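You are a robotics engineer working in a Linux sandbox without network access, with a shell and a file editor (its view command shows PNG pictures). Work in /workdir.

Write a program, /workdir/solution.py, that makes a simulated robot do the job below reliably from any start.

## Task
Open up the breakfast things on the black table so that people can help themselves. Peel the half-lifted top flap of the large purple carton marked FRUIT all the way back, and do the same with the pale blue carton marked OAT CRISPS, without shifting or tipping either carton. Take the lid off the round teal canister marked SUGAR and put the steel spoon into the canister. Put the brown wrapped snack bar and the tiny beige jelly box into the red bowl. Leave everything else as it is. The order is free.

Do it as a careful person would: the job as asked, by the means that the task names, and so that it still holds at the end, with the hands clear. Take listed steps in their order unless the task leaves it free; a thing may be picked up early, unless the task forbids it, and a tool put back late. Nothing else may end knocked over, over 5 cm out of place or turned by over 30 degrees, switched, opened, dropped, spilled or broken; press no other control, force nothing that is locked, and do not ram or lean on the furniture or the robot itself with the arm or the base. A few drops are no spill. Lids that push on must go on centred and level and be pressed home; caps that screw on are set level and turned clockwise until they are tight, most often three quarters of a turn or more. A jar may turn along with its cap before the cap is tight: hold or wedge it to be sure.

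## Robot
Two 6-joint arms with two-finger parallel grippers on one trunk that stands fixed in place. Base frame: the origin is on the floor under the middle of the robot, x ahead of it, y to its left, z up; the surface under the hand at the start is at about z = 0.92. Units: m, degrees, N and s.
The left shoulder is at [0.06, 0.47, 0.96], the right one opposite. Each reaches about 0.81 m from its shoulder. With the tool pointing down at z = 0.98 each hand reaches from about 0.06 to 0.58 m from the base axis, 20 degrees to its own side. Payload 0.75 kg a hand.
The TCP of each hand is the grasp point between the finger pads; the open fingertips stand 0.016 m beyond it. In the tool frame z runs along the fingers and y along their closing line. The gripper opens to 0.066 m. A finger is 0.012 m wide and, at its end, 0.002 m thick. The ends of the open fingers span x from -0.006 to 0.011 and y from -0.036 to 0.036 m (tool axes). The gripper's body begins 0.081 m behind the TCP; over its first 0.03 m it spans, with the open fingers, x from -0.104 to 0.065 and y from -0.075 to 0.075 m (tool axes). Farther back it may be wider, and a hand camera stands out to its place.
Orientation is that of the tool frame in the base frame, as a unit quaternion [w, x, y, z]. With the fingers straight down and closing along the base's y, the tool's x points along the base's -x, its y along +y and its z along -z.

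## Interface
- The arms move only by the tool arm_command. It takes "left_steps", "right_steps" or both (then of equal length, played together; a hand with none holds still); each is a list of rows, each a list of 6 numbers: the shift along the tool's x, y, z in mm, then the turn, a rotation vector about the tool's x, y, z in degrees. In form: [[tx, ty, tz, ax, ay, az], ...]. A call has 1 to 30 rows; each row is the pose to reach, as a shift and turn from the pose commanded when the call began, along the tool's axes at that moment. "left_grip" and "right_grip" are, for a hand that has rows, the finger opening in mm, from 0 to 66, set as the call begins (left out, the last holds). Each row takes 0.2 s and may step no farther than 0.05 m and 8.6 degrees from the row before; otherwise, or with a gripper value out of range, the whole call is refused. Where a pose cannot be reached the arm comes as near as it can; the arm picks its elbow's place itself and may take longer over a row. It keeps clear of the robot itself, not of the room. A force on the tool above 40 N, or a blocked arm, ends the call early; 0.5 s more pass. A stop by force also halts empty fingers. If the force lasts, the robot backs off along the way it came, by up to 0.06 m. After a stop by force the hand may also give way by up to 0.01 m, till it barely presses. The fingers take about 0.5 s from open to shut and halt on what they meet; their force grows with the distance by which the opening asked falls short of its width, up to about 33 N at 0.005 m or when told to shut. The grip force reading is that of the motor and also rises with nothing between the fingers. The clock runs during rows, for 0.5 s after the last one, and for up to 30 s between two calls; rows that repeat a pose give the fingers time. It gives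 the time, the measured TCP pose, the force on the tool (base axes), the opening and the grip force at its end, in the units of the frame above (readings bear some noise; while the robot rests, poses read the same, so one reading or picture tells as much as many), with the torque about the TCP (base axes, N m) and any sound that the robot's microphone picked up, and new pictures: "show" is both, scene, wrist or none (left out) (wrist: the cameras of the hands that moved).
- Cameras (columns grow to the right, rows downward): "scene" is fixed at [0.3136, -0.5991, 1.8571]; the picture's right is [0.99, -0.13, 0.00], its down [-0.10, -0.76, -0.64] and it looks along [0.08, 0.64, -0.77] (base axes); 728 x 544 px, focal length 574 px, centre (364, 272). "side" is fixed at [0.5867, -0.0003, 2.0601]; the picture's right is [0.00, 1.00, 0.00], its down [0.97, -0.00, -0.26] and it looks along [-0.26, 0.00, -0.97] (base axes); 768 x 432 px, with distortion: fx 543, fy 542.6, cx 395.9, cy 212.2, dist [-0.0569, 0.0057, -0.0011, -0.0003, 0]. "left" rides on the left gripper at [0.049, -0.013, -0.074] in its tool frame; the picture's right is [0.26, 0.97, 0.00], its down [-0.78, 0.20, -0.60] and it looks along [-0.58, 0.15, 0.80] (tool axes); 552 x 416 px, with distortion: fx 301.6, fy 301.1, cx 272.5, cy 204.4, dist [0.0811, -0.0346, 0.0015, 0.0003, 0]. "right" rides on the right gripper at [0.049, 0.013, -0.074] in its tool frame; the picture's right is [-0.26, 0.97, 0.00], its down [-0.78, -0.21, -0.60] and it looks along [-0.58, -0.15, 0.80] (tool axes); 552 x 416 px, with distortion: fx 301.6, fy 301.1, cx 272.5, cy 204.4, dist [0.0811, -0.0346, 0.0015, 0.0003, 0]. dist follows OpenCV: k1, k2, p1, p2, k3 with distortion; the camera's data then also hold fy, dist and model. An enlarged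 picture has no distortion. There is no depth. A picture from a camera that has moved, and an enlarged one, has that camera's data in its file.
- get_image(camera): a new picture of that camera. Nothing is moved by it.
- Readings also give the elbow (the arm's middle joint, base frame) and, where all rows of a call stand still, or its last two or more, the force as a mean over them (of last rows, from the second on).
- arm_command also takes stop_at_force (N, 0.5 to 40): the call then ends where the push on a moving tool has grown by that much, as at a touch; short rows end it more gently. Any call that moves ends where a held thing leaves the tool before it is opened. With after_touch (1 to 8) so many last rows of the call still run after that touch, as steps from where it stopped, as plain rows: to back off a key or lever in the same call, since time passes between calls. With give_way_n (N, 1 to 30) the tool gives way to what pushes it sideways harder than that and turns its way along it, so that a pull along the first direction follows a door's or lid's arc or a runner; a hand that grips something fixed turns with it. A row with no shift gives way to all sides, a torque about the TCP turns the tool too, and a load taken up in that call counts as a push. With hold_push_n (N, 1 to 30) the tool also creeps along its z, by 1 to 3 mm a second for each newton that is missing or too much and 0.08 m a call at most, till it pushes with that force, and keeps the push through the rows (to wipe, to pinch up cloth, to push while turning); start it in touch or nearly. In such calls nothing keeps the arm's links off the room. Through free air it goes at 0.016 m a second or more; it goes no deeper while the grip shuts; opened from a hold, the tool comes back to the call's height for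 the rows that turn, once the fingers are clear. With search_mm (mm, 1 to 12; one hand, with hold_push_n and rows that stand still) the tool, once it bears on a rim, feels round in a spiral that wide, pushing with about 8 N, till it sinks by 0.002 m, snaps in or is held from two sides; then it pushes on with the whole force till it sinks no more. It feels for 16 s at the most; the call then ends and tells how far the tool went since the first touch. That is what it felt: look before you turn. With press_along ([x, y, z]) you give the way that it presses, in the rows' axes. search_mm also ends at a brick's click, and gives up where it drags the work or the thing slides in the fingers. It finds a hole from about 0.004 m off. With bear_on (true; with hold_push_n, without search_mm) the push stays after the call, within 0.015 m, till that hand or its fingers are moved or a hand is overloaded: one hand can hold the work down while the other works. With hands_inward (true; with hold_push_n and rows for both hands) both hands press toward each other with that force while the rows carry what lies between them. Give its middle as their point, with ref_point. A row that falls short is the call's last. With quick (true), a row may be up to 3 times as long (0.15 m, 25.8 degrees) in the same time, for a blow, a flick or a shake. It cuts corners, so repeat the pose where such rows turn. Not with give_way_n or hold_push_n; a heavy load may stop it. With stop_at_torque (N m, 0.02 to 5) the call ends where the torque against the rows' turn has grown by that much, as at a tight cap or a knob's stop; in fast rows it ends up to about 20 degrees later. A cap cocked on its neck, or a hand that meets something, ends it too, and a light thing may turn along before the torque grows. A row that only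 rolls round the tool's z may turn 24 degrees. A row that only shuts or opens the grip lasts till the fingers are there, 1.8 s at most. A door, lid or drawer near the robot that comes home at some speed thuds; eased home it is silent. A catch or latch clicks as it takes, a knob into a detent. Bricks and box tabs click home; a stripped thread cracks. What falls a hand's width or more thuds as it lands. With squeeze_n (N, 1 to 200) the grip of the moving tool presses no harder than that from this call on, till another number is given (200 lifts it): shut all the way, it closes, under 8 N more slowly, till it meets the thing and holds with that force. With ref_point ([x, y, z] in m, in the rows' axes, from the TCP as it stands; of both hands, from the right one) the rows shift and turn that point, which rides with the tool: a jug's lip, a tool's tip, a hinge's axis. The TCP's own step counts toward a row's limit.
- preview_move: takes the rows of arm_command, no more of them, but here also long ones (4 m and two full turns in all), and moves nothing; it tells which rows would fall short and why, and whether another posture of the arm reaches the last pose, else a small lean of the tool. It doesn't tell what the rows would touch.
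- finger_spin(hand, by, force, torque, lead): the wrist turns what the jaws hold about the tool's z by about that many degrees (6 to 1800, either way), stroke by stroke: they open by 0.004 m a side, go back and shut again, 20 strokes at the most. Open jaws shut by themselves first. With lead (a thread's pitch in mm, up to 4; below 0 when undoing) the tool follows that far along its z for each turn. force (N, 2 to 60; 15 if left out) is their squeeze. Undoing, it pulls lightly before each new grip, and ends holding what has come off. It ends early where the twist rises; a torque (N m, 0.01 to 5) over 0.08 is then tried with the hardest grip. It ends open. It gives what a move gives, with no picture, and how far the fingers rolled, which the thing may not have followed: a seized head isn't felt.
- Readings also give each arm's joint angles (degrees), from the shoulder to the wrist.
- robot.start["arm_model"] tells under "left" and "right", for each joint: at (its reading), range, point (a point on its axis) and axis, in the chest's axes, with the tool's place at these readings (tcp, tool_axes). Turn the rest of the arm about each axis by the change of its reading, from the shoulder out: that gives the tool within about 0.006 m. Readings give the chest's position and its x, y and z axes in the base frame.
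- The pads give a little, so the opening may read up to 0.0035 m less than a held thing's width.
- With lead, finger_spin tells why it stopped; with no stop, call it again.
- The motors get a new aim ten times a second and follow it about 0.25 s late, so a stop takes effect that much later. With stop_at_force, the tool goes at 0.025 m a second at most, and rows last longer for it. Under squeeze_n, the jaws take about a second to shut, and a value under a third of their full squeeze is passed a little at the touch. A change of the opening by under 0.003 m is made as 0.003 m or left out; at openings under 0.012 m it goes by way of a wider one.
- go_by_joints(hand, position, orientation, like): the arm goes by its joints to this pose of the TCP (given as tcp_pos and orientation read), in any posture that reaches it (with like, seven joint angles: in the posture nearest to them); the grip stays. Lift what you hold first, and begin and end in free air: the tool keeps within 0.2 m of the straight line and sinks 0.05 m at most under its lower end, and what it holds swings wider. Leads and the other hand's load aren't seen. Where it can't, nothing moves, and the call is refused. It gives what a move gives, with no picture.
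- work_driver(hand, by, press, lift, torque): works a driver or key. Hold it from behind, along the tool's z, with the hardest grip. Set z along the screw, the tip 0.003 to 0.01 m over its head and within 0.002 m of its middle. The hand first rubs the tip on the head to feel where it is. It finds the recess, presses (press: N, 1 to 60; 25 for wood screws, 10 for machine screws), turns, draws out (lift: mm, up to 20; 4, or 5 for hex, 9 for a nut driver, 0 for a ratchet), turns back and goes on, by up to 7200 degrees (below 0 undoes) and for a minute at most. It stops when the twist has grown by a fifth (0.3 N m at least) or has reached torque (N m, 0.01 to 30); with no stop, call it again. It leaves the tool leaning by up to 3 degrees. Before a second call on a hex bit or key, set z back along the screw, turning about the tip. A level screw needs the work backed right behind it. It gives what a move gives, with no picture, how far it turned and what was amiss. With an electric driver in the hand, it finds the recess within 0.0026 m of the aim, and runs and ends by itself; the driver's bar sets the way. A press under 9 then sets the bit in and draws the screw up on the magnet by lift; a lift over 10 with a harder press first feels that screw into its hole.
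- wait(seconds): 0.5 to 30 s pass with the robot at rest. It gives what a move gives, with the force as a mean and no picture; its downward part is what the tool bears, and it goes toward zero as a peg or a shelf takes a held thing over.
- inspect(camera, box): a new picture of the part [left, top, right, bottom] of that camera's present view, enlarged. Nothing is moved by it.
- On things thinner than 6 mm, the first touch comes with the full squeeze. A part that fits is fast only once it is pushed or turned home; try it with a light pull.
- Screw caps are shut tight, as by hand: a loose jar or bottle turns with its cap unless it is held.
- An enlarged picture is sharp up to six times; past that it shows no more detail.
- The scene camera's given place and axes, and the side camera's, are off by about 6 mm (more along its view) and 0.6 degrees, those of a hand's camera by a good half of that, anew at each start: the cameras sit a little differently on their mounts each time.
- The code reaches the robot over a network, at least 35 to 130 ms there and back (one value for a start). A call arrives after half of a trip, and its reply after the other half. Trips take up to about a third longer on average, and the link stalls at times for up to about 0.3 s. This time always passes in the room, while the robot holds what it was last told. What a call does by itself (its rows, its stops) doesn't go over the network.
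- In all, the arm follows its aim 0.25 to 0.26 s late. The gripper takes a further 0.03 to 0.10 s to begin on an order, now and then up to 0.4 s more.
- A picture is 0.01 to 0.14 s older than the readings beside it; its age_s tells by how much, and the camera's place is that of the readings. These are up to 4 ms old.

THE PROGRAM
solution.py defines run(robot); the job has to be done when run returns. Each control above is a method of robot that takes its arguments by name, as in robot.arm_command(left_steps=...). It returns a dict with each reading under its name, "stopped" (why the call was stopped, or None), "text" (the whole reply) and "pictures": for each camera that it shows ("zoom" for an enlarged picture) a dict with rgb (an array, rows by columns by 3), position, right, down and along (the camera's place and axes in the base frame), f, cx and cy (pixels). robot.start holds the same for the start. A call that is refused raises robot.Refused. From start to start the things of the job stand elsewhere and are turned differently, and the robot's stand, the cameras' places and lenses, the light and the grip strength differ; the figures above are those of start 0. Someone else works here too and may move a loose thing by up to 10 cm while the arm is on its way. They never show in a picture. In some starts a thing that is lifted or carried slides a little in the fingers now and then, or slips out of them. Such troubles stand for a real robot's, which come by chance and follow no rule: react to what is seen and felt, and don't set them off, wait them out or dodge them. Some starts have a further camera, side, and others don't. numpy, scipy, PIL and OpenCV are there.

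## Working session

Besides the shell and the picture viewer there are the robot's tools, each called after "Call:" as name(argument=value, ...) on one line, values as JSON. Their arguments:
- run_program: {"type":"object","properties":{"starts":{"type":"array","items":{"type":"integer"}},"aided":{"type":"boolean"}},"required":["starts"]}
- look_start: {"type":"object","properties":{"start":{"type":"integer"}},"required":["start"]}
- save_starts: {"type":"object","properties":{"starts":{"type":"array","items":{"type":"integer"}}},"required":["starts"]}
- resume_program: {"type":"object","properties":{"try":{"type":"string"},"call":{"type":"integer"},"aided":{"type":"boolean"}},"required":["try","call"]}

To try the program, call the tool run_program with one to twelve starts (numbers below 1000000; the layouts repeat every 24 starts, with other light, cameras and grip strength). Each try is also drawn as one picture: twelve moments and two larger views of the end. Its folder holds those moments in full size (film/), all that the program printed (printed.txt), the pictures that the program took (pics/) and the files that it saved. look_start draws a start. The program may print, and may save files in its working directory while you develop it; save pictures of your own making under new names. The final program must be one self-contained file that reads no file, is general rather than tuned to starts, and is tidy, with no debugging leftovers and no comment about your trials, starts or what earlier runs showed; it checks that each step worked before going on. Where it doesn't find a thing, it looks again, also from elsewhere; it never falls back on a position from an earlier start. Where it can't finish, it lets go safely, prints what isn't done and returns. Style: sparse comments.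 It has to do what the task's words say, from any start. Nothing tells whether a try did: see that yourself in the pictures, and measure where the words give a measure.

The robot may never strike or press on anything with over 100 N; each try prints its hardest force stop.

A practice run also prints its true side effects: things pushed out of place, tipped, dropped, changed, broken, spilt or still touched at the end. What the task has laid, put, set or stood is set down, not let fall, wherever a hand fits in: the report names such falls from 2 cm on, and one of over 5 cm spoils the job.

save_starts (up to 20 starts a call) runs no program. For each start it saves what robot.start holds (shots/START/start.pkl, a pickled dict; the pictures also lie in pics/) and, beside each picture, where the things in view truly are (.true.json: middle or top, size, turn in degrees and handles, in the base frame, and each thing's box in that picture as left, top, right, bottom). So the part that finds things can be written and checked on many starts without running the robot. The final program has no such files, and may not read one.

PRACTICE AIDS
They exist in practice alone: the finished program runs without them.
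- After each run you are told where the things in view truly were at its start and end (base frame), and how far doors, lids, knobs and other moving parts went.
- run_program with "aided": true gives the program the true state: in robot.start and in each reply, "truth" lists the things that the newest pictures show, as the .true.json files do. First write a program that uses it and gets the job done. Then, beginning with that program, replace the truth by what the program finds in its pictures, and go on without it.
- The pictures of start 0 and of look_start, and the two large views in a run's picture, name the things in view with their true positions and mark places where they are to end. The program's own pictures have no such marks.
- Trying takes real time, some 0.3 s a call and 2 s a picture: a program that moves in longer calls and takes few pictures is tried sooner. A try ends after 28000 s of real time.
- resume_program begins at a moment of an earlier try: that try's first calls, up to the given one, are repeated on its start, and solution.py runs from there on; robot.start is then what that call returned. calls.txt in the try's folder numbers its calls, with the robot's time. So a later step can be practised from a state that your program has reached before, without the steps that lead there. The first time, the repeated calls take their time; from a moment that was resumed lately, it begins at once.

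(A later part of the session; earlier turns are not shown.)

View /workdir/view/m.png

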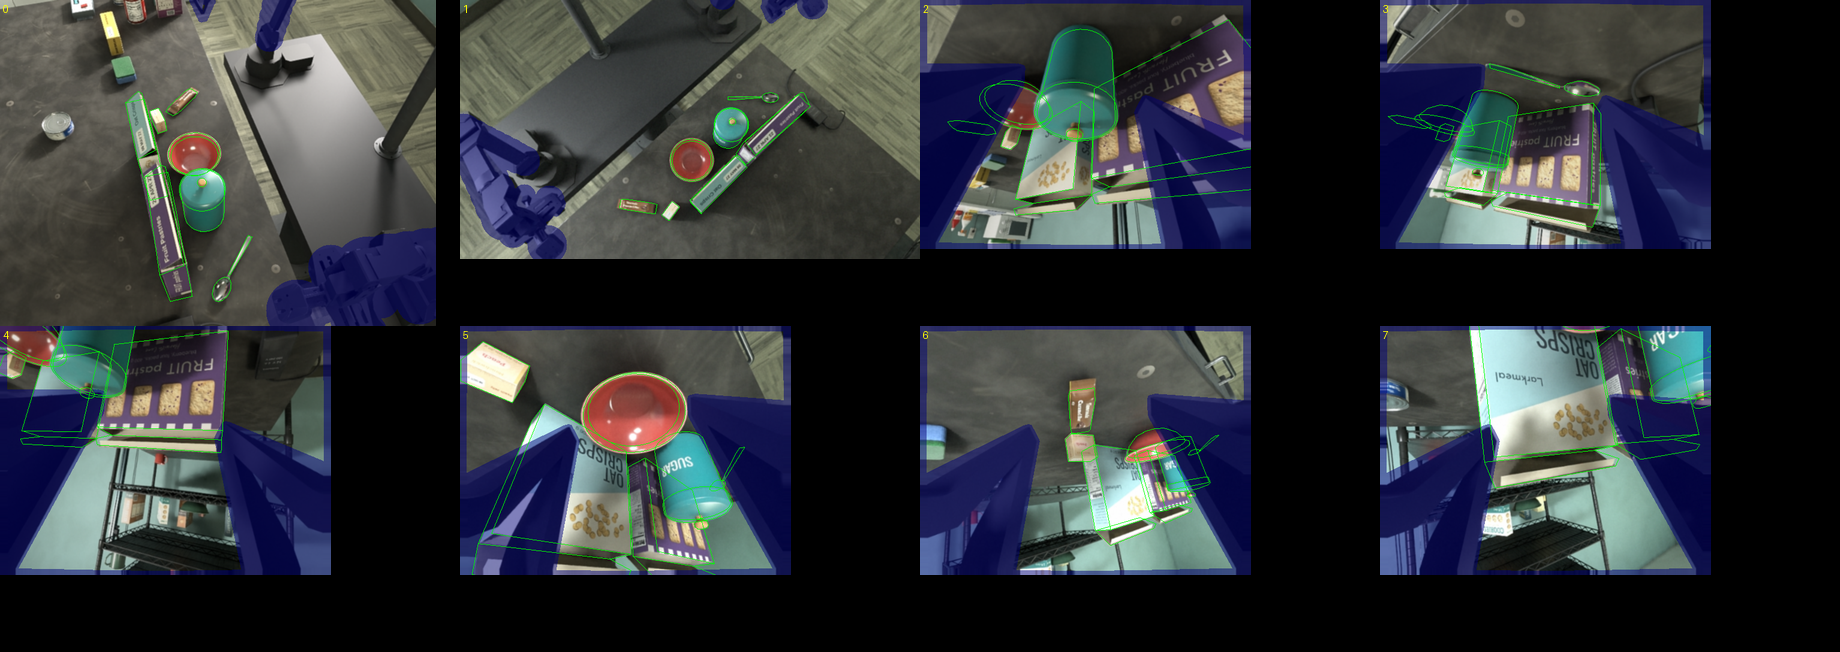

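```bash
cd /workdir && ls -la . src dev && cat src/a_head.py src/b_things.py
```

```text
.:
total 68
drwxr-xr-x  9 agent agent  4096 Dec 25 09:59 .
drwxr-xr-x 22 root  root   4096 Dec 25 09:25 ..
drwxr-xr-x  2 agent agent  4096 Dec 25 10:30 dev
drwxr-xr-x  2 agent agent  4096 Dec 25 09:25 pics
drwxr-xr-x 14 agent agent  4096 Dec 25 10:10 runs
drwxr-xr-x 26 agent agent  4096 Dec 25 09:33 shots
-rw-r--r--  1 agent agent 21432 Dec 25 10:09 solution.py
drwxr-xr-x  2 agent agent  4096 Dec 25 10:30 src
drwxr-xr-x  3 agent agent  4096 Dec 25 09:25 start0
drwxr-xr-x  2 agent agent  4096 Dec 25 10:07 view

dev:
total 3436
drwxr-xr-x 2 agent agent    4096 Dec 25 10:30 .
drwxr-xr-x 9 agent agent    4096 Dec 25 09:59 ..
-rw-r--r-- 1 agent agent     268 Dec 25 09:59 build.py
-rw-r--r-- 1 agent agent     839 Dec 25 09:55 data.py
-rw-r--r-- 1 agent agent    2057 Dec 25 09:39 e1.py
-rw-r--r-- 1 agent agent     933 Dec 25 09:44 e2.py
-rw-r--r-- 1 agent agent     770 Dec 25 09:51 e3.py
-rw-r--r-- 1 agent agent    2862 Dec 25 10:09 e4.py
-rw-r--r-- 1 agent agent    1401 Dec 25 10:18 errmodel.py
-rw-r--r-- 1 agent agent    2593 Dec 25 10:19 errmodel2.py
-rw-r--r-- 1 agent agent     537 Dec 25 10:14 fing.py
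-rw-r--r-- 1 agent agent    2448 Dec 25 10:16 fing2.py
-rw-r--r-- 1 agent agent     963 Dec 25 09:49 ik.py
-rw-r--r-- 1 agent agent     543 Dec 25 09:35 kin.py
-rw-r--r-- 1 agent agent    1113 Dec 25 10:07 layout.py
-rw-r--r-- 1 agent agent    1961 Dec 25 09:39 lib0.py
-rw-r--r-- 1 agent agent     752 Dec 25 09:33 mont.py
-rw-r--r-- 1 agent agent    1865 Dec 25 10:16 mounts.pkl
-rw-r--r-- 1 agent agent 2271429 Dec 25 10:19 obs.pkl
-rw-r--r-- 1 agent agent    2467 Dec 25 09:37 ov.py
-rw-r--r-- 1 agent agent    3234 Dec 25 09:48 pnp.py
-rw-r--r-- 1 agent agent    1846 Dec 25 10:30 poses.py
-rw-r--r-- 1 agent agent    1690 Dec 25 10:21 shape.py
-rw-r--r-- 1 agent agent    1436 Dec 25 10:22 shape2.py
-rw-r--r-- 1 agent agent   42917 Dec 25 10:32 sol.py
-rw-r--r-- 1 agent agent    1028 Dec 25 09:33 survey.py
-rw-r--r-- 1 agent agent    1512 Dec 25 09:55 t.py
-rw-r--r-- 1 agent agent    1509 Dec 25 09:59 t_fixed.py
-rw-r--r-- 1 agent agent    1033 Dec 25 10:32 t_world.py
-rw-r--r-- 1 agent agent  538748 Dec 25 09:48 tex_left.npy
-rw-r--r-- 1 agent agent  442064 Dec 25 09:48 tex_right.npy
-rw-r--r-- 1 agent agent   49896 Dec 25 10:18 truecam.pkl
-rw-r--r-- 1 agent agent    4069 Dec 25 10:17 truecam.py
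-rw-r--r-- 1 agent agent    1436 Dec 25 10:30 wv.py
-rw-r--r-- 1 agent agent    2745 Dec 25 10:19 x_j.pkl
-rw-r--r-- 1 agent agent    2745 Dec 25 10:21 x_jm.pkl
-rw-r--r-- 1 agent agent    2745 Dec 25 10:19 x_jt.pkl
-rw-r--r-- 1 agent agent    2745 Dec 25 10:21 x_jtb.pkl
-rw-r--r-- 1 agent agent    2745 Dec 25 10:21 x_jtg.pkl
-rw-r--r-- 1 agent agent    2745 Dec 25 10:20 x_jtm.pkl
-rw-r--r-- 1 agent agent    2745 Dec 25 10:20 x_jtmr.pkl
-rw-r--r-- 1 agent agent    2745 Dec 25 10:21 x_jts.pkl
-rw-r--r-- 1 agent agent    2745 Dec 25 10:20 x_jw.pkl
-rw-r--r-- 1 agent agent    2745 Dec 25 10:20 x_jwt.pkl
-rw-r--r-- 1 agent agent    2745 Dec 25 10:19 x_ntm.pkl

src:
total 68
drwxr-xr-x 2 agent agent 4096 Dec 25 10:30 .
drwxr-xr-x 9 agent agent 4096 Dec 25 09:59 ..
-rw-r--r-- 1 agent agent 2205 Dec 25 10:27 a_head.py
-rw-r--r-- 1 agent agent 5254 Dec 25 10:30 b_things.py
-rw-r--r-- 1 agent agent 8679 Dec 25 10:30 c_view.py
-rw-r--r-- 1 agent agent 5568 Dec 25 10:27 d_find.py
-rw-r--r-- 1 agent agent 2339 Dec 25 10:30 e_kinematics.py
-rw-r--r-- 1 agent agent 9755 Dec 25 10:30 f_arm.py
-rw-r--r-- 1 agent agent 9117 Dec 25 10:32 g_world.py
"""Open two cartons and the sugar canister, put the spoon in it, fill the red bowl."""
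from copy import copy
from dataclasses import dataclass, replace
from itertools import product

import cv2
import numpy as np
from scipy import ndimage
from scipy.spatial.transform import Rotation

DEG = np.pi / 180
UP = np.array([0, 0, 1.0])
TABLE = 0.92
WORK_AREA = np.array([[0.24, -0.56], [0.78, 0.52]])


# ---------------------------------------------------------------- geometry

def rot(axis, angle):
    c, s = np.cos(angle), np.sin(angle)
    i, j = (axis + 1) % 3, (axis + 2) % 3
    m = np.eye(3)
    m[i, i], m[i, j], m[j, i], m[j, j] = c, -s, s, c
    return m


def turn(vector):
    return Rotation.from_rotvec(vector).as_matrix()


def turn_vector(matrix):
    return Rotation.from_matrix(matrix).as_rotvec()


def norm(v):
    return np.linalg.norm(v, axis=-1)


def wrap(angle, period=2 * np.pi):
    return (angle + period / 2) % period - period / 2


def lathe(profile, n=32):
    a = np.linspace(0, 2 * np.pi, n, endpoint=False)
    return np.vstack([np.c_[r * np.cos(a), r * np.sin(a), np.full(n, z)] for r, z in profile])


def block(dx, dy, dz):
    return np.array(list(product((-dx / 2, dx / 2), (-dy / 2, dy / 2), (0, dz))))


def line_gap(points, corners):
    """Distance from each point to a line through these corners."""
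    start, along = corners[:-1], np.diff(corners, axis=0)
    offset = points[:, None] - start
    share = np.clip((offset * along).sum(2) / (along ** 2).sum(1), 0, 1)
    return norm(offset - share[..., None] * along).min(1)


def in_work_area(pos, margin=0.0):
    return ((pos[..., :2] > WORK_AREA[0] - margin) & (pos[..., :2] < WORK_AREA[1] + margin)).all(-1)


def climb(score, start, steps, levels=5):
    """Pattern search for a maximum."""
    x, steps = np.array(start, float), np.diag(steps)
    best = score(x)
    for _ in range(levels):
        for _ in range(20):
            before = best
            for step in (*steps, *-steps):
                value = score(x + step)
                if value > best:
                    x, best = x + step, value
            if best == before:
                break
        steps = steps / 2
    return x, best


# ---------------------------------------------------------------- the things

CARTONS = ('fruit', 'oat')
SIZES = {'fruit': (0.053, 0.235, 0.191), 'oat': (0.049, 0.186, 0.198), 'bar': (0.125, 0.034, 0.021),
         'jelly': (0.054, 0.029, 0.050), 'spoon': (0.189, 0.039, 0.018)}
FLAP_AJAR, FLAP_OPEN, FLAP_TAB = 40 * DEG, 170 * DEG, 0.014
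# Round things as radius against height; the spoon as height and half width along its length.
PROFILES = {'canister': np.array([(0, 0), (0.053, 0), (0.053, 0.135)]),
            'lid': np.array([(0.0555, 0), (0.0555, 0.015), (0.048, 0.0205), (0.025, 0.025), (0, 0.0265)]),
            'bowl': np.array([(0, 0), (0.03, 0), (0.041, 0.005), (0.057, 0.02), (0.067, 0.04), (0.073, 0.047), (0.073, 0.05)])}
KNOB = np.array([(0.005, 0.032), (0.0105, 0.037), (0.0105, 0.041), (0.008, 0.044)])
LID_SEAT = 0.121
SPOON = np.array([(-0.094, 0.002, 0.0055), (-0.07, 0.003, 0.0055), (-0.026, 0.008, 0.004), (0.025, 0.016, 0.0025)])
SHAPES = {name: lathe(profile) for name, profile in PROFILES.items()}
SHAPES.update(
    knob=lathe(KNOB, 16), rim=lathe(PROFILES['canister'][-1:]),
    belly=lathe(PROFILES['bowl'][:-2]), lip=lathe(PROFILES['bowl'][-2:]),
    scoop=lathe([(1, 0.012), (0.5, 0.002)], 16) * [0.031, 0.0195, 1] + [0.0635, 0, 0],
    stem=np.array([(x, side * half, z) for x, z, half in SPOON for side in (-1, 1)]),
    bar=np.vstack([block(0.084, 0.024, 0.021), block(0.09, 0.034, 0.011) + UP * 0.005, block(0.125, 0.03, 0) + UP * 0.0105]))
COLOUR = {'bowl': 'red', 'canister': 'teal', 'fruit': 'purple', 'oat': 'pale blue', 'lid': 'teal',
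          'bar': 'brown', 'jelly': 'beige', 'spoon': 'steel'}


@dataclass
class Thing:
    """A thing with the middle of its foot at pos. A carton's flap is hinged along its +x side."""
    name: str
    pos: np.ndarray
    yaw: float = 0.0
    size: tuple = ()
    flap: float = FLAP_AJAR
    covered: bool = True
    quality: float = 0.0
    seen: float = 0.0

    def world(self, points):
        return np.asarray(points) @ rot(2, self.yaw).T + self.pos

    def local(self, points):
        return (points - self.pos) @ rot(2, self.yaw)

    def shifted(self, change):
        x, y, yaw, flap = change
        return replace(self, pos=self.pos + [x, y, 0], yaw=self.yaw + yaw, flap=self.flap + flap)

    def flap_section(self):
        """Hinge, free edge and edge of the tuck tab, as x and z."""
        width, _, height = self.size
        c, s = np.cos(self.flap), np.sin(self.flap)
        return np.cumsum([(width / 2, height), (-width * c, width * s), (-FLAP_TAB * s, -FLAP_TAB * c)], axis=0)

    def shells(self):
        """Convex pieces that together give the thing's outline."""
        if self.name in CARTONS:
            flap = [(x, side * self.size[1] / 2, z) for x, z in self.flap_section() for side in (-1, 1)]
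            return [block(*self.size), np.array(flap)]
        if self.name == 'jelly':
            return [block(*self.size)]
        if self.name == 'canister' and self.covered:
            return [SHAPES['canister'], SHAPES['lid'] + UP * LID_SEAT]
        pieces = {'bowl': ('belly', 'lip'), 'spoon': ('scoop', 'stem')}
        return [SHAPES[piece] for piece in pieces.get(self.name, [self.name])]

    def details(self, eye):
        """Outlines that show inside the thing's own from this point of its frame."""
        if self.name in CARTONS and eye[0] < -0.06:
            return [block(*self.size)[:4]]
        if self.name == 'canister':
            return [SHAPES['knob'] + UP * LID_SEAT if self.covered else SHAPES['rim']]
        return [SHAPES['knob']] * (self.name == 'lid')

    def outline(self):
        return self.world(np.vstack(self.shells()))

    def patches(self):
        """Convex patches of colour as (points, colour, weight); a weight of -1 cuts a hole."""
        colour = COLOUR[self.name]
        if self.name == 'spoon':
            return [(self.world(shell), colour, weight) for shell, weight in zip(self.shells(), (1, 2))]
        if self.name in CARTONS and self.flap > 2 * FLAP_AJAR:
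            return [(self.world(block(*self.size)), colour, 1)]
        patches = [(self.outline(), colour, 1)]
        if self.name == 'canister' and not self.covered:
            patches.append((self.world(SHAPES['rim']), colour, -1))
        if self.name == 'lid':
            patches.append((self.world(SHAPES['knob']), 'brown', 3))
        return patches

    def gap(self, points):
        """Distance from each point to the thing."""
        x, y, z = self.local(points).T
        if self.name in PROFILES:
            section = np.c_[np.hypot(x, y), z]
            gap = line_gap(section, PROFILES[self.name]) - 0.002
            if self.name == 'canister' and self.covered:
                gap = np.minimum(gap, replace(self, name='lid', pos=self.pos + UP * LID_SEAT).gap(points))
            return np.minimum(gap, norm(section - [0, 0.036]) - 0.011) if self.name == 'lid' else gap
        beyond = np.c_[abs(x), abs(y), z] - np.multiply(self.size, [0.5, 0.5, 1])
        gap = norm(np.maximum(beyond, 0)) + np.minimum(beyond.max(1), 0)
        if self.name in CARTONS:
            gap = np.minimum(gap, np.hypot(line_gap(np.c_[x, z], self.flap_section()), np.maximum(beyond[:, 1], 0)))
        return gap
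```

```bash
cd /workdir && cat src/c_view.py src/d_find.py
```

```text
# ---------------------------------------------------------------- pictures

# Hue range in degrees, saturation range, and least brightness as a multiple of the table's.
COLOURS = {'purple': (245, 300, 0.17, 1, 0.4), 'pale blue': (165, 225, 0.1, 0.38, 1.1),
           'teal': (165, 200, 0.38, 1, 0.5), 'red': (-15, 11, 0.3, 1, 0.6), 'brown': (12, 42, 0.28, 1, 0.6),
           'beige': (12, 55, 0.1, 0.42, 1.5)}


class View:
    """A picture without distortion, with its camera and its colour classes."""

    def __init__(self, picture):
        self.origin = np.array(picture['position'], float)
        self.axes = np.array([picture['right'], picture['down'], picture['along']], float)
        self.focal = np.array([picture['f'], picture.get('fy', picture['f'])])
        self.centre = np.array([picture['cx'], picture['cy']])
        rgb = np.asarray(picture['rgb'], np.float32)
        self.shape = rgb.shape[:2]
        self.hidden = np.zeros(self.shape, bool)
        if picture.get('dist') is not None:
            k = np.vstack([np.c_[np.diag(self.focal), self.centre], UP])
            maps = cv2.initUndistortRectifyMap(k, np.array(picture['dist'], float), None, k, self.shape[::-1], cv2.CV_32FC1)
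            self.hidden = cv2.remap(np.ones(self.shape, np.float32), *maps, cv2.INTER_LINEAR) < 0.99
            rgb = cv2.remap(rgb, *maps, cv2.INTER_LINEAR, borderMode=cv2.BORDER_REPLICATE)
        self.rgb = cv2.GaussianBlur(rgb, (0, 0), 0.7)
        self.tone = np.sqrt(self.rgb)
        self.masks = {}

    def depth(self, points):
        return (points - self.origin) @ self.axes[2]

    def pixel_size(self, point):
        return max(norm(point - self.origin), 0.1) / self.focal[0]

    def project(self, points):
        q = (points - self.origin) @ self.axes.T
        return np.clip(q[..., :2] / np.maximum(q[..., 2:], 0.01) * self.focal + self.centre, -9000, 9000)

    def on_plane(self, pixel, z):
        ray = np.append((np.asarray(pixel) - self.centre) / self.focal, 1) @ self.axes
        return self.origin + ray * (z - self.origin[2]) / min(ray[2], -1e-3)

    def sample(self, image, pixels, outside=0):
        u, v = (np.atleast_2d(pixels[..., k]).astype(np.float32) for k in (0, 1))
        return cv2.remap(np.asarray(image, np.float32), u, v, cv2.INTER_LINEAR, borderValue=(outside,) * 3)

    def hull(self, points):
        return cv2.convexHull(np.int32(self.project(points) * 16))[:, 0]

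    def region(self, points, grow=0.0):
        """Mask of the convex hull of the points, grown by a length in metres."""
        mask = np.zeros(self.shape, np.uint8)
        if self.depth(points).max() > 0.02:
            hull = self.hull(points)
            cv2.fillConvexPoly(mask, hull, 1, shift=4)
            if grow:
                cv2.polylines(mask, [hull], True, 1, int(2 * grow / self.pixel_size(points.mean(0))) + 1, shift=4)
        return mask > 0

    def silhouette(self, thing, grow=0.0):
        return np.any([self.region(thing.world(shell), grow) for shell in thing.shells()], axis=0)

    def total(self, image, points):
        hull = self.hull(points)
        low = np.clip(hull.min(0) // 16, 0, self.shape[::-1])
        high = np.clip(hull.max(0) // 16 + 2, 0, self.shape[::-1])
        if (high <= low).any() or self.depth(points[0]) < 0.02:
            return 0.0
        mask = np.zeros((high - low)[::-1], np.uint8)
        cv2.fillConvexPoly(mask, np.int32(hull - low * 16), 1, shift=4)
        return float((image[low[1]:high[1], low[0]:high[0]] * mask).sum())

    def hide_balls(self, centres, radii):
        mask = self.hidden.astype(np.uint8)
        for pixel, depth, radius in zip(self.project(centres), self.depth(centres), radii):
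            if depth > 0.05:
                cv2.circle(mask, tuple(np.int32(pixel)), int(radius * self.focal[0] / depth), 1, -1)
        self.hidden = mask > 0

    def classify(self):
        """Balance the colours on the table top and sort the pixels into classes."""
        self.table = self.region(block(0.74, 1.1, 0) + [0.62, -0.1, TABLE])
        pixels = self.rgb[self.table & ~self.hidden]
        pixels = pixels[(np.ptp(pixels, axis=1) < 0.25 * pixels.max(1)) & (pixels.max(1) < 125)]
        grey = np.median(pixels, 0) if len(pixels) > 3000 else np.array([68, 65, 61.0])
        self.balanced = np.float32(self.rgb / grey * grey.mean() / np.clip(grey.mean(), 55, 75))
        hue, sat, val = cv2.split(cv2.cvtColor(self.balanced, cv2.COLOR_RGB2HSV))
        for name, (h0, h1, s0, s1, v0) in COLOURS.items():
            self.masks[name] = ((hue - h0) % 360 < h1 - h0) & (sat > s0) & (sat <= s1) & (val > v0)
        self.masks['beige'] |= (sat < 0.2) & (val > 2.4) & ~self.masks['pale blue']
        self.masks['bare'] = (sat * np.minimum(val, 1) < 0.13) & (val < 2.1)

    def contrast(self):
        """How far each pixel departs from its surroundings, where 1 is a clear departure."""
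        if 'contrast' not in self.masks:
            shrink = min(1, (self.origin[2] - TABLE) * 1.1 / self.focal[0] / 0.0025)
            small = cv2.resize(np.uint8(np.clip(self.balanced * 60, 0, 255)), None, fx=shrink, fy=shrink, interpolation=cv2.INTER_AREA)
            around = cv2.resize(cv2.medianBlur(small, 23), self.shape[::-1]) / np.float32(60)
            change = np.log((self.balanced + 0.3) / (around + 0.3))
            light = change.mean(2)
            self.masks['contrast'] = np.maximum(light / 0.2, -light / 0.35) + norm(change - light[..., None]) / 0.12
        return self.masks['contrast']

    def evidence(self, colour):
        """Per pixel: +1 for a thing of this colour, -1 against it."""
        if colour == 'steel':
            return np.minimum(self.contrast(), 1) * 2 - 1
        weight = np.where(self.masks['bare'], -1, -0.3).astype(np.float32)
        if colour in ('purple', 'pale blue'):
            weight[self.masks['beige'] | self.masks['brown']] = 0.3
        if colour == 'pale blue':
            weight[self.masks['purple'] | self.masks['teal']] = -0.6
        if colour == 'beige':
            weight[self.masks['red']] = -1
        weight[self.masks[colour]] = 1
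        if colour == 'pale blue':
            weight[~self.table & self.masks[colour]] = 0.2
        return weight

    def edges(self, pixels, normals, reach):
        """The offset along each normal to the clearest edge nearby, and whether there is one."""
        steps = np.arange(-reach - 0.75, reach + 0.8, 0.25)
        lines = pixels[:, None] + normals[:, None] * steps[:, None]
        tangents = normals[:, None, ::-1] * [1, -1]
        profile = sum(self.sample(self.tone, lines + k * tangents) for k in (-2, 0, 2)) / 3
        slope, steps = norm(profile[:, 6:] - profile[:, :-6]), steps[3:-3]
        k = (np.minimum(slope, 1 + slope / 4) * np.exp(-0.5 * (steps / reach) ** 2)).argmax(1)
        return steps[k], (slope.max(1) > 0.3) & (abs(steps[k]) < reach)

    def contour(self, thing, hidden):
        """Points on the thing's visible outlines, as a mix of its corners, and their normals in the picture."""
        shells = [thing.world(shell) for shell in thing.shells()]
        pieces = shells + [thing.world(detail) for detail in thing.details(thing.local(self.origin))]
        corners = np.vstack(pieces)
        mixes, normals, first = [np.zeros((0, len(corners)))], [np.zeros((0, 2))], 0
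        for number, piece in enumerate(pieces):
            first += len(piece)
            if self.depth(piece).min() < 0.02:
                continue
            order = cv2.convexHull(np.float32(self.project(piece)), returnPoints=False)[:, 0] + first - len(piece)
            after = np.roll(order, -1)
            sides = self.project(corners[after]) - self.project(corners[order])
            length = np.r_[0, np.cumsum(norm(sides))]
            at = np.arange(2, length[-1], max(5, length[-1] / 200))
            k = np.searchsorted(length, at) - 1
            share = (at - length[k]) / norm(sides)[k]
            mix = np.zeros((len(at), len(corners)))
            mix[range(len(at)), order[k]], mix[range(len(at)), after[k]] = 1 - share, share
            normal = sides[k, ::-1] * [1, -1] / norm(sides)[k, None]
            covered = hidden
            if number < len(shells):
                covered = np.any([hidden] + [self.region(other) for other in shells if other is not piece], axis=0)
            if len(at):
                pixels = self.project(mix @ corners)
                free = self.sample(covered, pixels + 3 * normal, 1)[0] + self.sample(hidden, pixels - 3 * normal, 1)[0] < 0.1
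                mixes.append(mix[free])
                normals.append(normal[free])
        return np.vstack(mixes), np.vstack(normals)


class Search:
    """Fits the silhouette of one thing to the colours in some views, leaving out their hidden pixels."""

    def __init__(self, thing, views, hidden):
        self.thing, self.views, self.hidden = thing, views, hidden
        self.colour = COLOUR[thing.name]
        self.weights = [{colour: view.evidence(colour) * ~mask for _, colour, _ in thing.patches()}
                        for view, mask in zip(views, hidden)]
        self.turns = thing.name in ('bar', 'jelly', 'spoon')

    def at(self, x):
        return replace(self.thing, pos=np.array([x[0], x[1], self.thing.pos[2]]), yaw=x[2] if self.turns else self.thing.yaw)

    def score(self, x):
        thing = self.at(x)
        return sum(weight * view.total(weights[colour], points) * view.pixel_size(thing.pos) ** 1.5
                   for points, colour, weight in thing.patches() for view, weights in zip(self.views, self.weights))

    def refine(self, pos, yaw, levels=4):
        n = 3 if self.turns else 2
        return climb(self.score, [pos[0], pos[1], yaw][:n], [0.008, 0.008, 0.12][:n], levels)

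    def marks(self, thing):
        """For each view: how well the thing fills its silhouette without spilling over, and the share of it in sight."""
        patches = [(points, weight) for points, colour, weight in thing.patches() if colour == self.colour]
        marks = np.zeros((len(self.views), 2))
        for mark, view, weights, hidden in zip(marks, self.views, self.weights, self.hidden):
            inside, core, wider = np.zeros((3, *view.shape), bool)
            area = 0
            for points, weight in patches:
                inside = inside | view.region(points) if weight > 0 else inside & ~view.region(points)
                core |= view.region(points, 0.005)
                wider |= view.region(points, 0.014)
                area += np.sign(weight) * cv2.contourArea(view.hull(points)) / 256
            seen, rim = inside & ~hidden, wider & ~core & ~hidden
            if seen.sum() > 40 and rim.sum() > 10:
                fill = np.clip(weights[self.colour][seen] * 0.8 + 0.4, 0, 1).mean()
                spill = np.clip(weights[self.colour][rim] * 1.4 - 0.4, 0, 1).mean()
                mark[:] = fill - spill, min(1, seen.sum() / max(area, 1))
        return marks

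    def judge(self, x):
        thing = self.at(x)
        quality, share = self.marks(thing).T
        weight = share ** 2 / [view.pixel_size(thing.pos) for view in self.views]
        return replace(thing, quality=quality @ weight / max(weight.sum(), 1e-9), seen=share.max())

    def blob_seeds(self, view, weight):
        mask = cv2.morphologyEx(np.uint8(weight > 0.9), cv2.MORPH_OPEN, np.ones((2, 2)))
        _, _, stats, middles = cv2.connectedComponentsWithStats(cv2.morphologyEx(mask, cv2.MORPH_CLOSE, np.ones((5, 5))))
        height = (TABLE + self.thing.outline()[:, 2].max()) / 2
        found = []
        for k in 1 + np.argsort(-stats[1:, cv2.CC_STAT_AREA])[:30]:
            pos = view.on_plane(middles[k], height)
            if stats[k, cv2.CC_STAT_AREA] * view.pixel_size(pos) ** 2 > 2.5e-4 and in_work_area(pos, 0.05):
                found.append(pos)
        return [(pos, yaw * DEG) for pos in found[:5] for yaw in ((0, 60, 120) if self.turns else (0,))]

    def spoon_seeds(self, cell=0.002):
        """Matched filter on the table plane: contrast along the spoon and none beside it."""
        (x0, y0), (x1, y1) = WORK_AREA + [[-0.1], [0.1]]
        y, x = np.meshgrid(np.arange(y0, y1, cell), np.arange(x0, x1, cell))
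        plane = np.stack([x, y, np.full_like(x, TABLE + 0.008)], -1)
        flat = sum(view.sample(weights[self.colour], view.project(plane)) * (view.depth(plane) > 0.02)
                   for view, weights in zip(self.views, self.weights))
        found = []
        for yaw in np.arange(0, 360, 6) * DEG:
            kernel = np.zeros((121, 121), np.float32)
            for points, _, weight in replace(self.thing, pos=np.zeros(3), yaw=yaw).patches():
                hull = cv2.convexHull(np.int32((points[:, 1::-1] / cell + 60) * 16))
                kernel += weight * cv2.fillConvexPoly(np.zeros(kernel.shape, np.uint8), hull, 1, shift=4)
            gap = ndimage.distance_transform_edt(kernel == 0)
            beside = (gap > 2) & (gap < 7)
            response = cv2.filter2D(flat, -1, kernel / kernel.sum() - beside / np.float32(beside.sum()))
            response[~in_work_area(plane)] = -9
            k = np.unravel_index(response.argmax(), response.shape)
            found.append((response[k], plane[k], yaw))
        return [seed[1:] for seed in sorted(found, key=lambda seed: -seed[0])[:8]]

    def nearby(self):
        return self.judge(self.refine(self.thing.pos, self.thing.yaw)[0])

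    def anywhere(self):
        if self.thing.name == 'spoon':
            seeds = self.spoon_seeds()
        else:
            seeds = [seed for view, weights in zip(self.views, self.weights) for seed in self.blob_seeds(view, weights[self.colour])]
        seeds = sorted(seeds, key=lambda seed: -self.score([*seed[0][:2], seed[1]]))[:24]
        distinct = []
        for x, _ in sorted((self.refine(*seed, 2) for seed in seeds), key=lambda fit: -fit[1]):
            if in_work_area(x) and all(norm(x[:2] - other[:2]) > 0.03 for other in distinct):
                distinct.append(x)
        fits = [self.judge(self.refine(x, x[-1])[0]) for x in distinct[:4]]
        return max(fits, key=merit, default=replace(self.thing, quality=0, seen=0))


def merit(fit):
    return fit.quality * min(1, fit.seen / 0.7) ** 0.5
```

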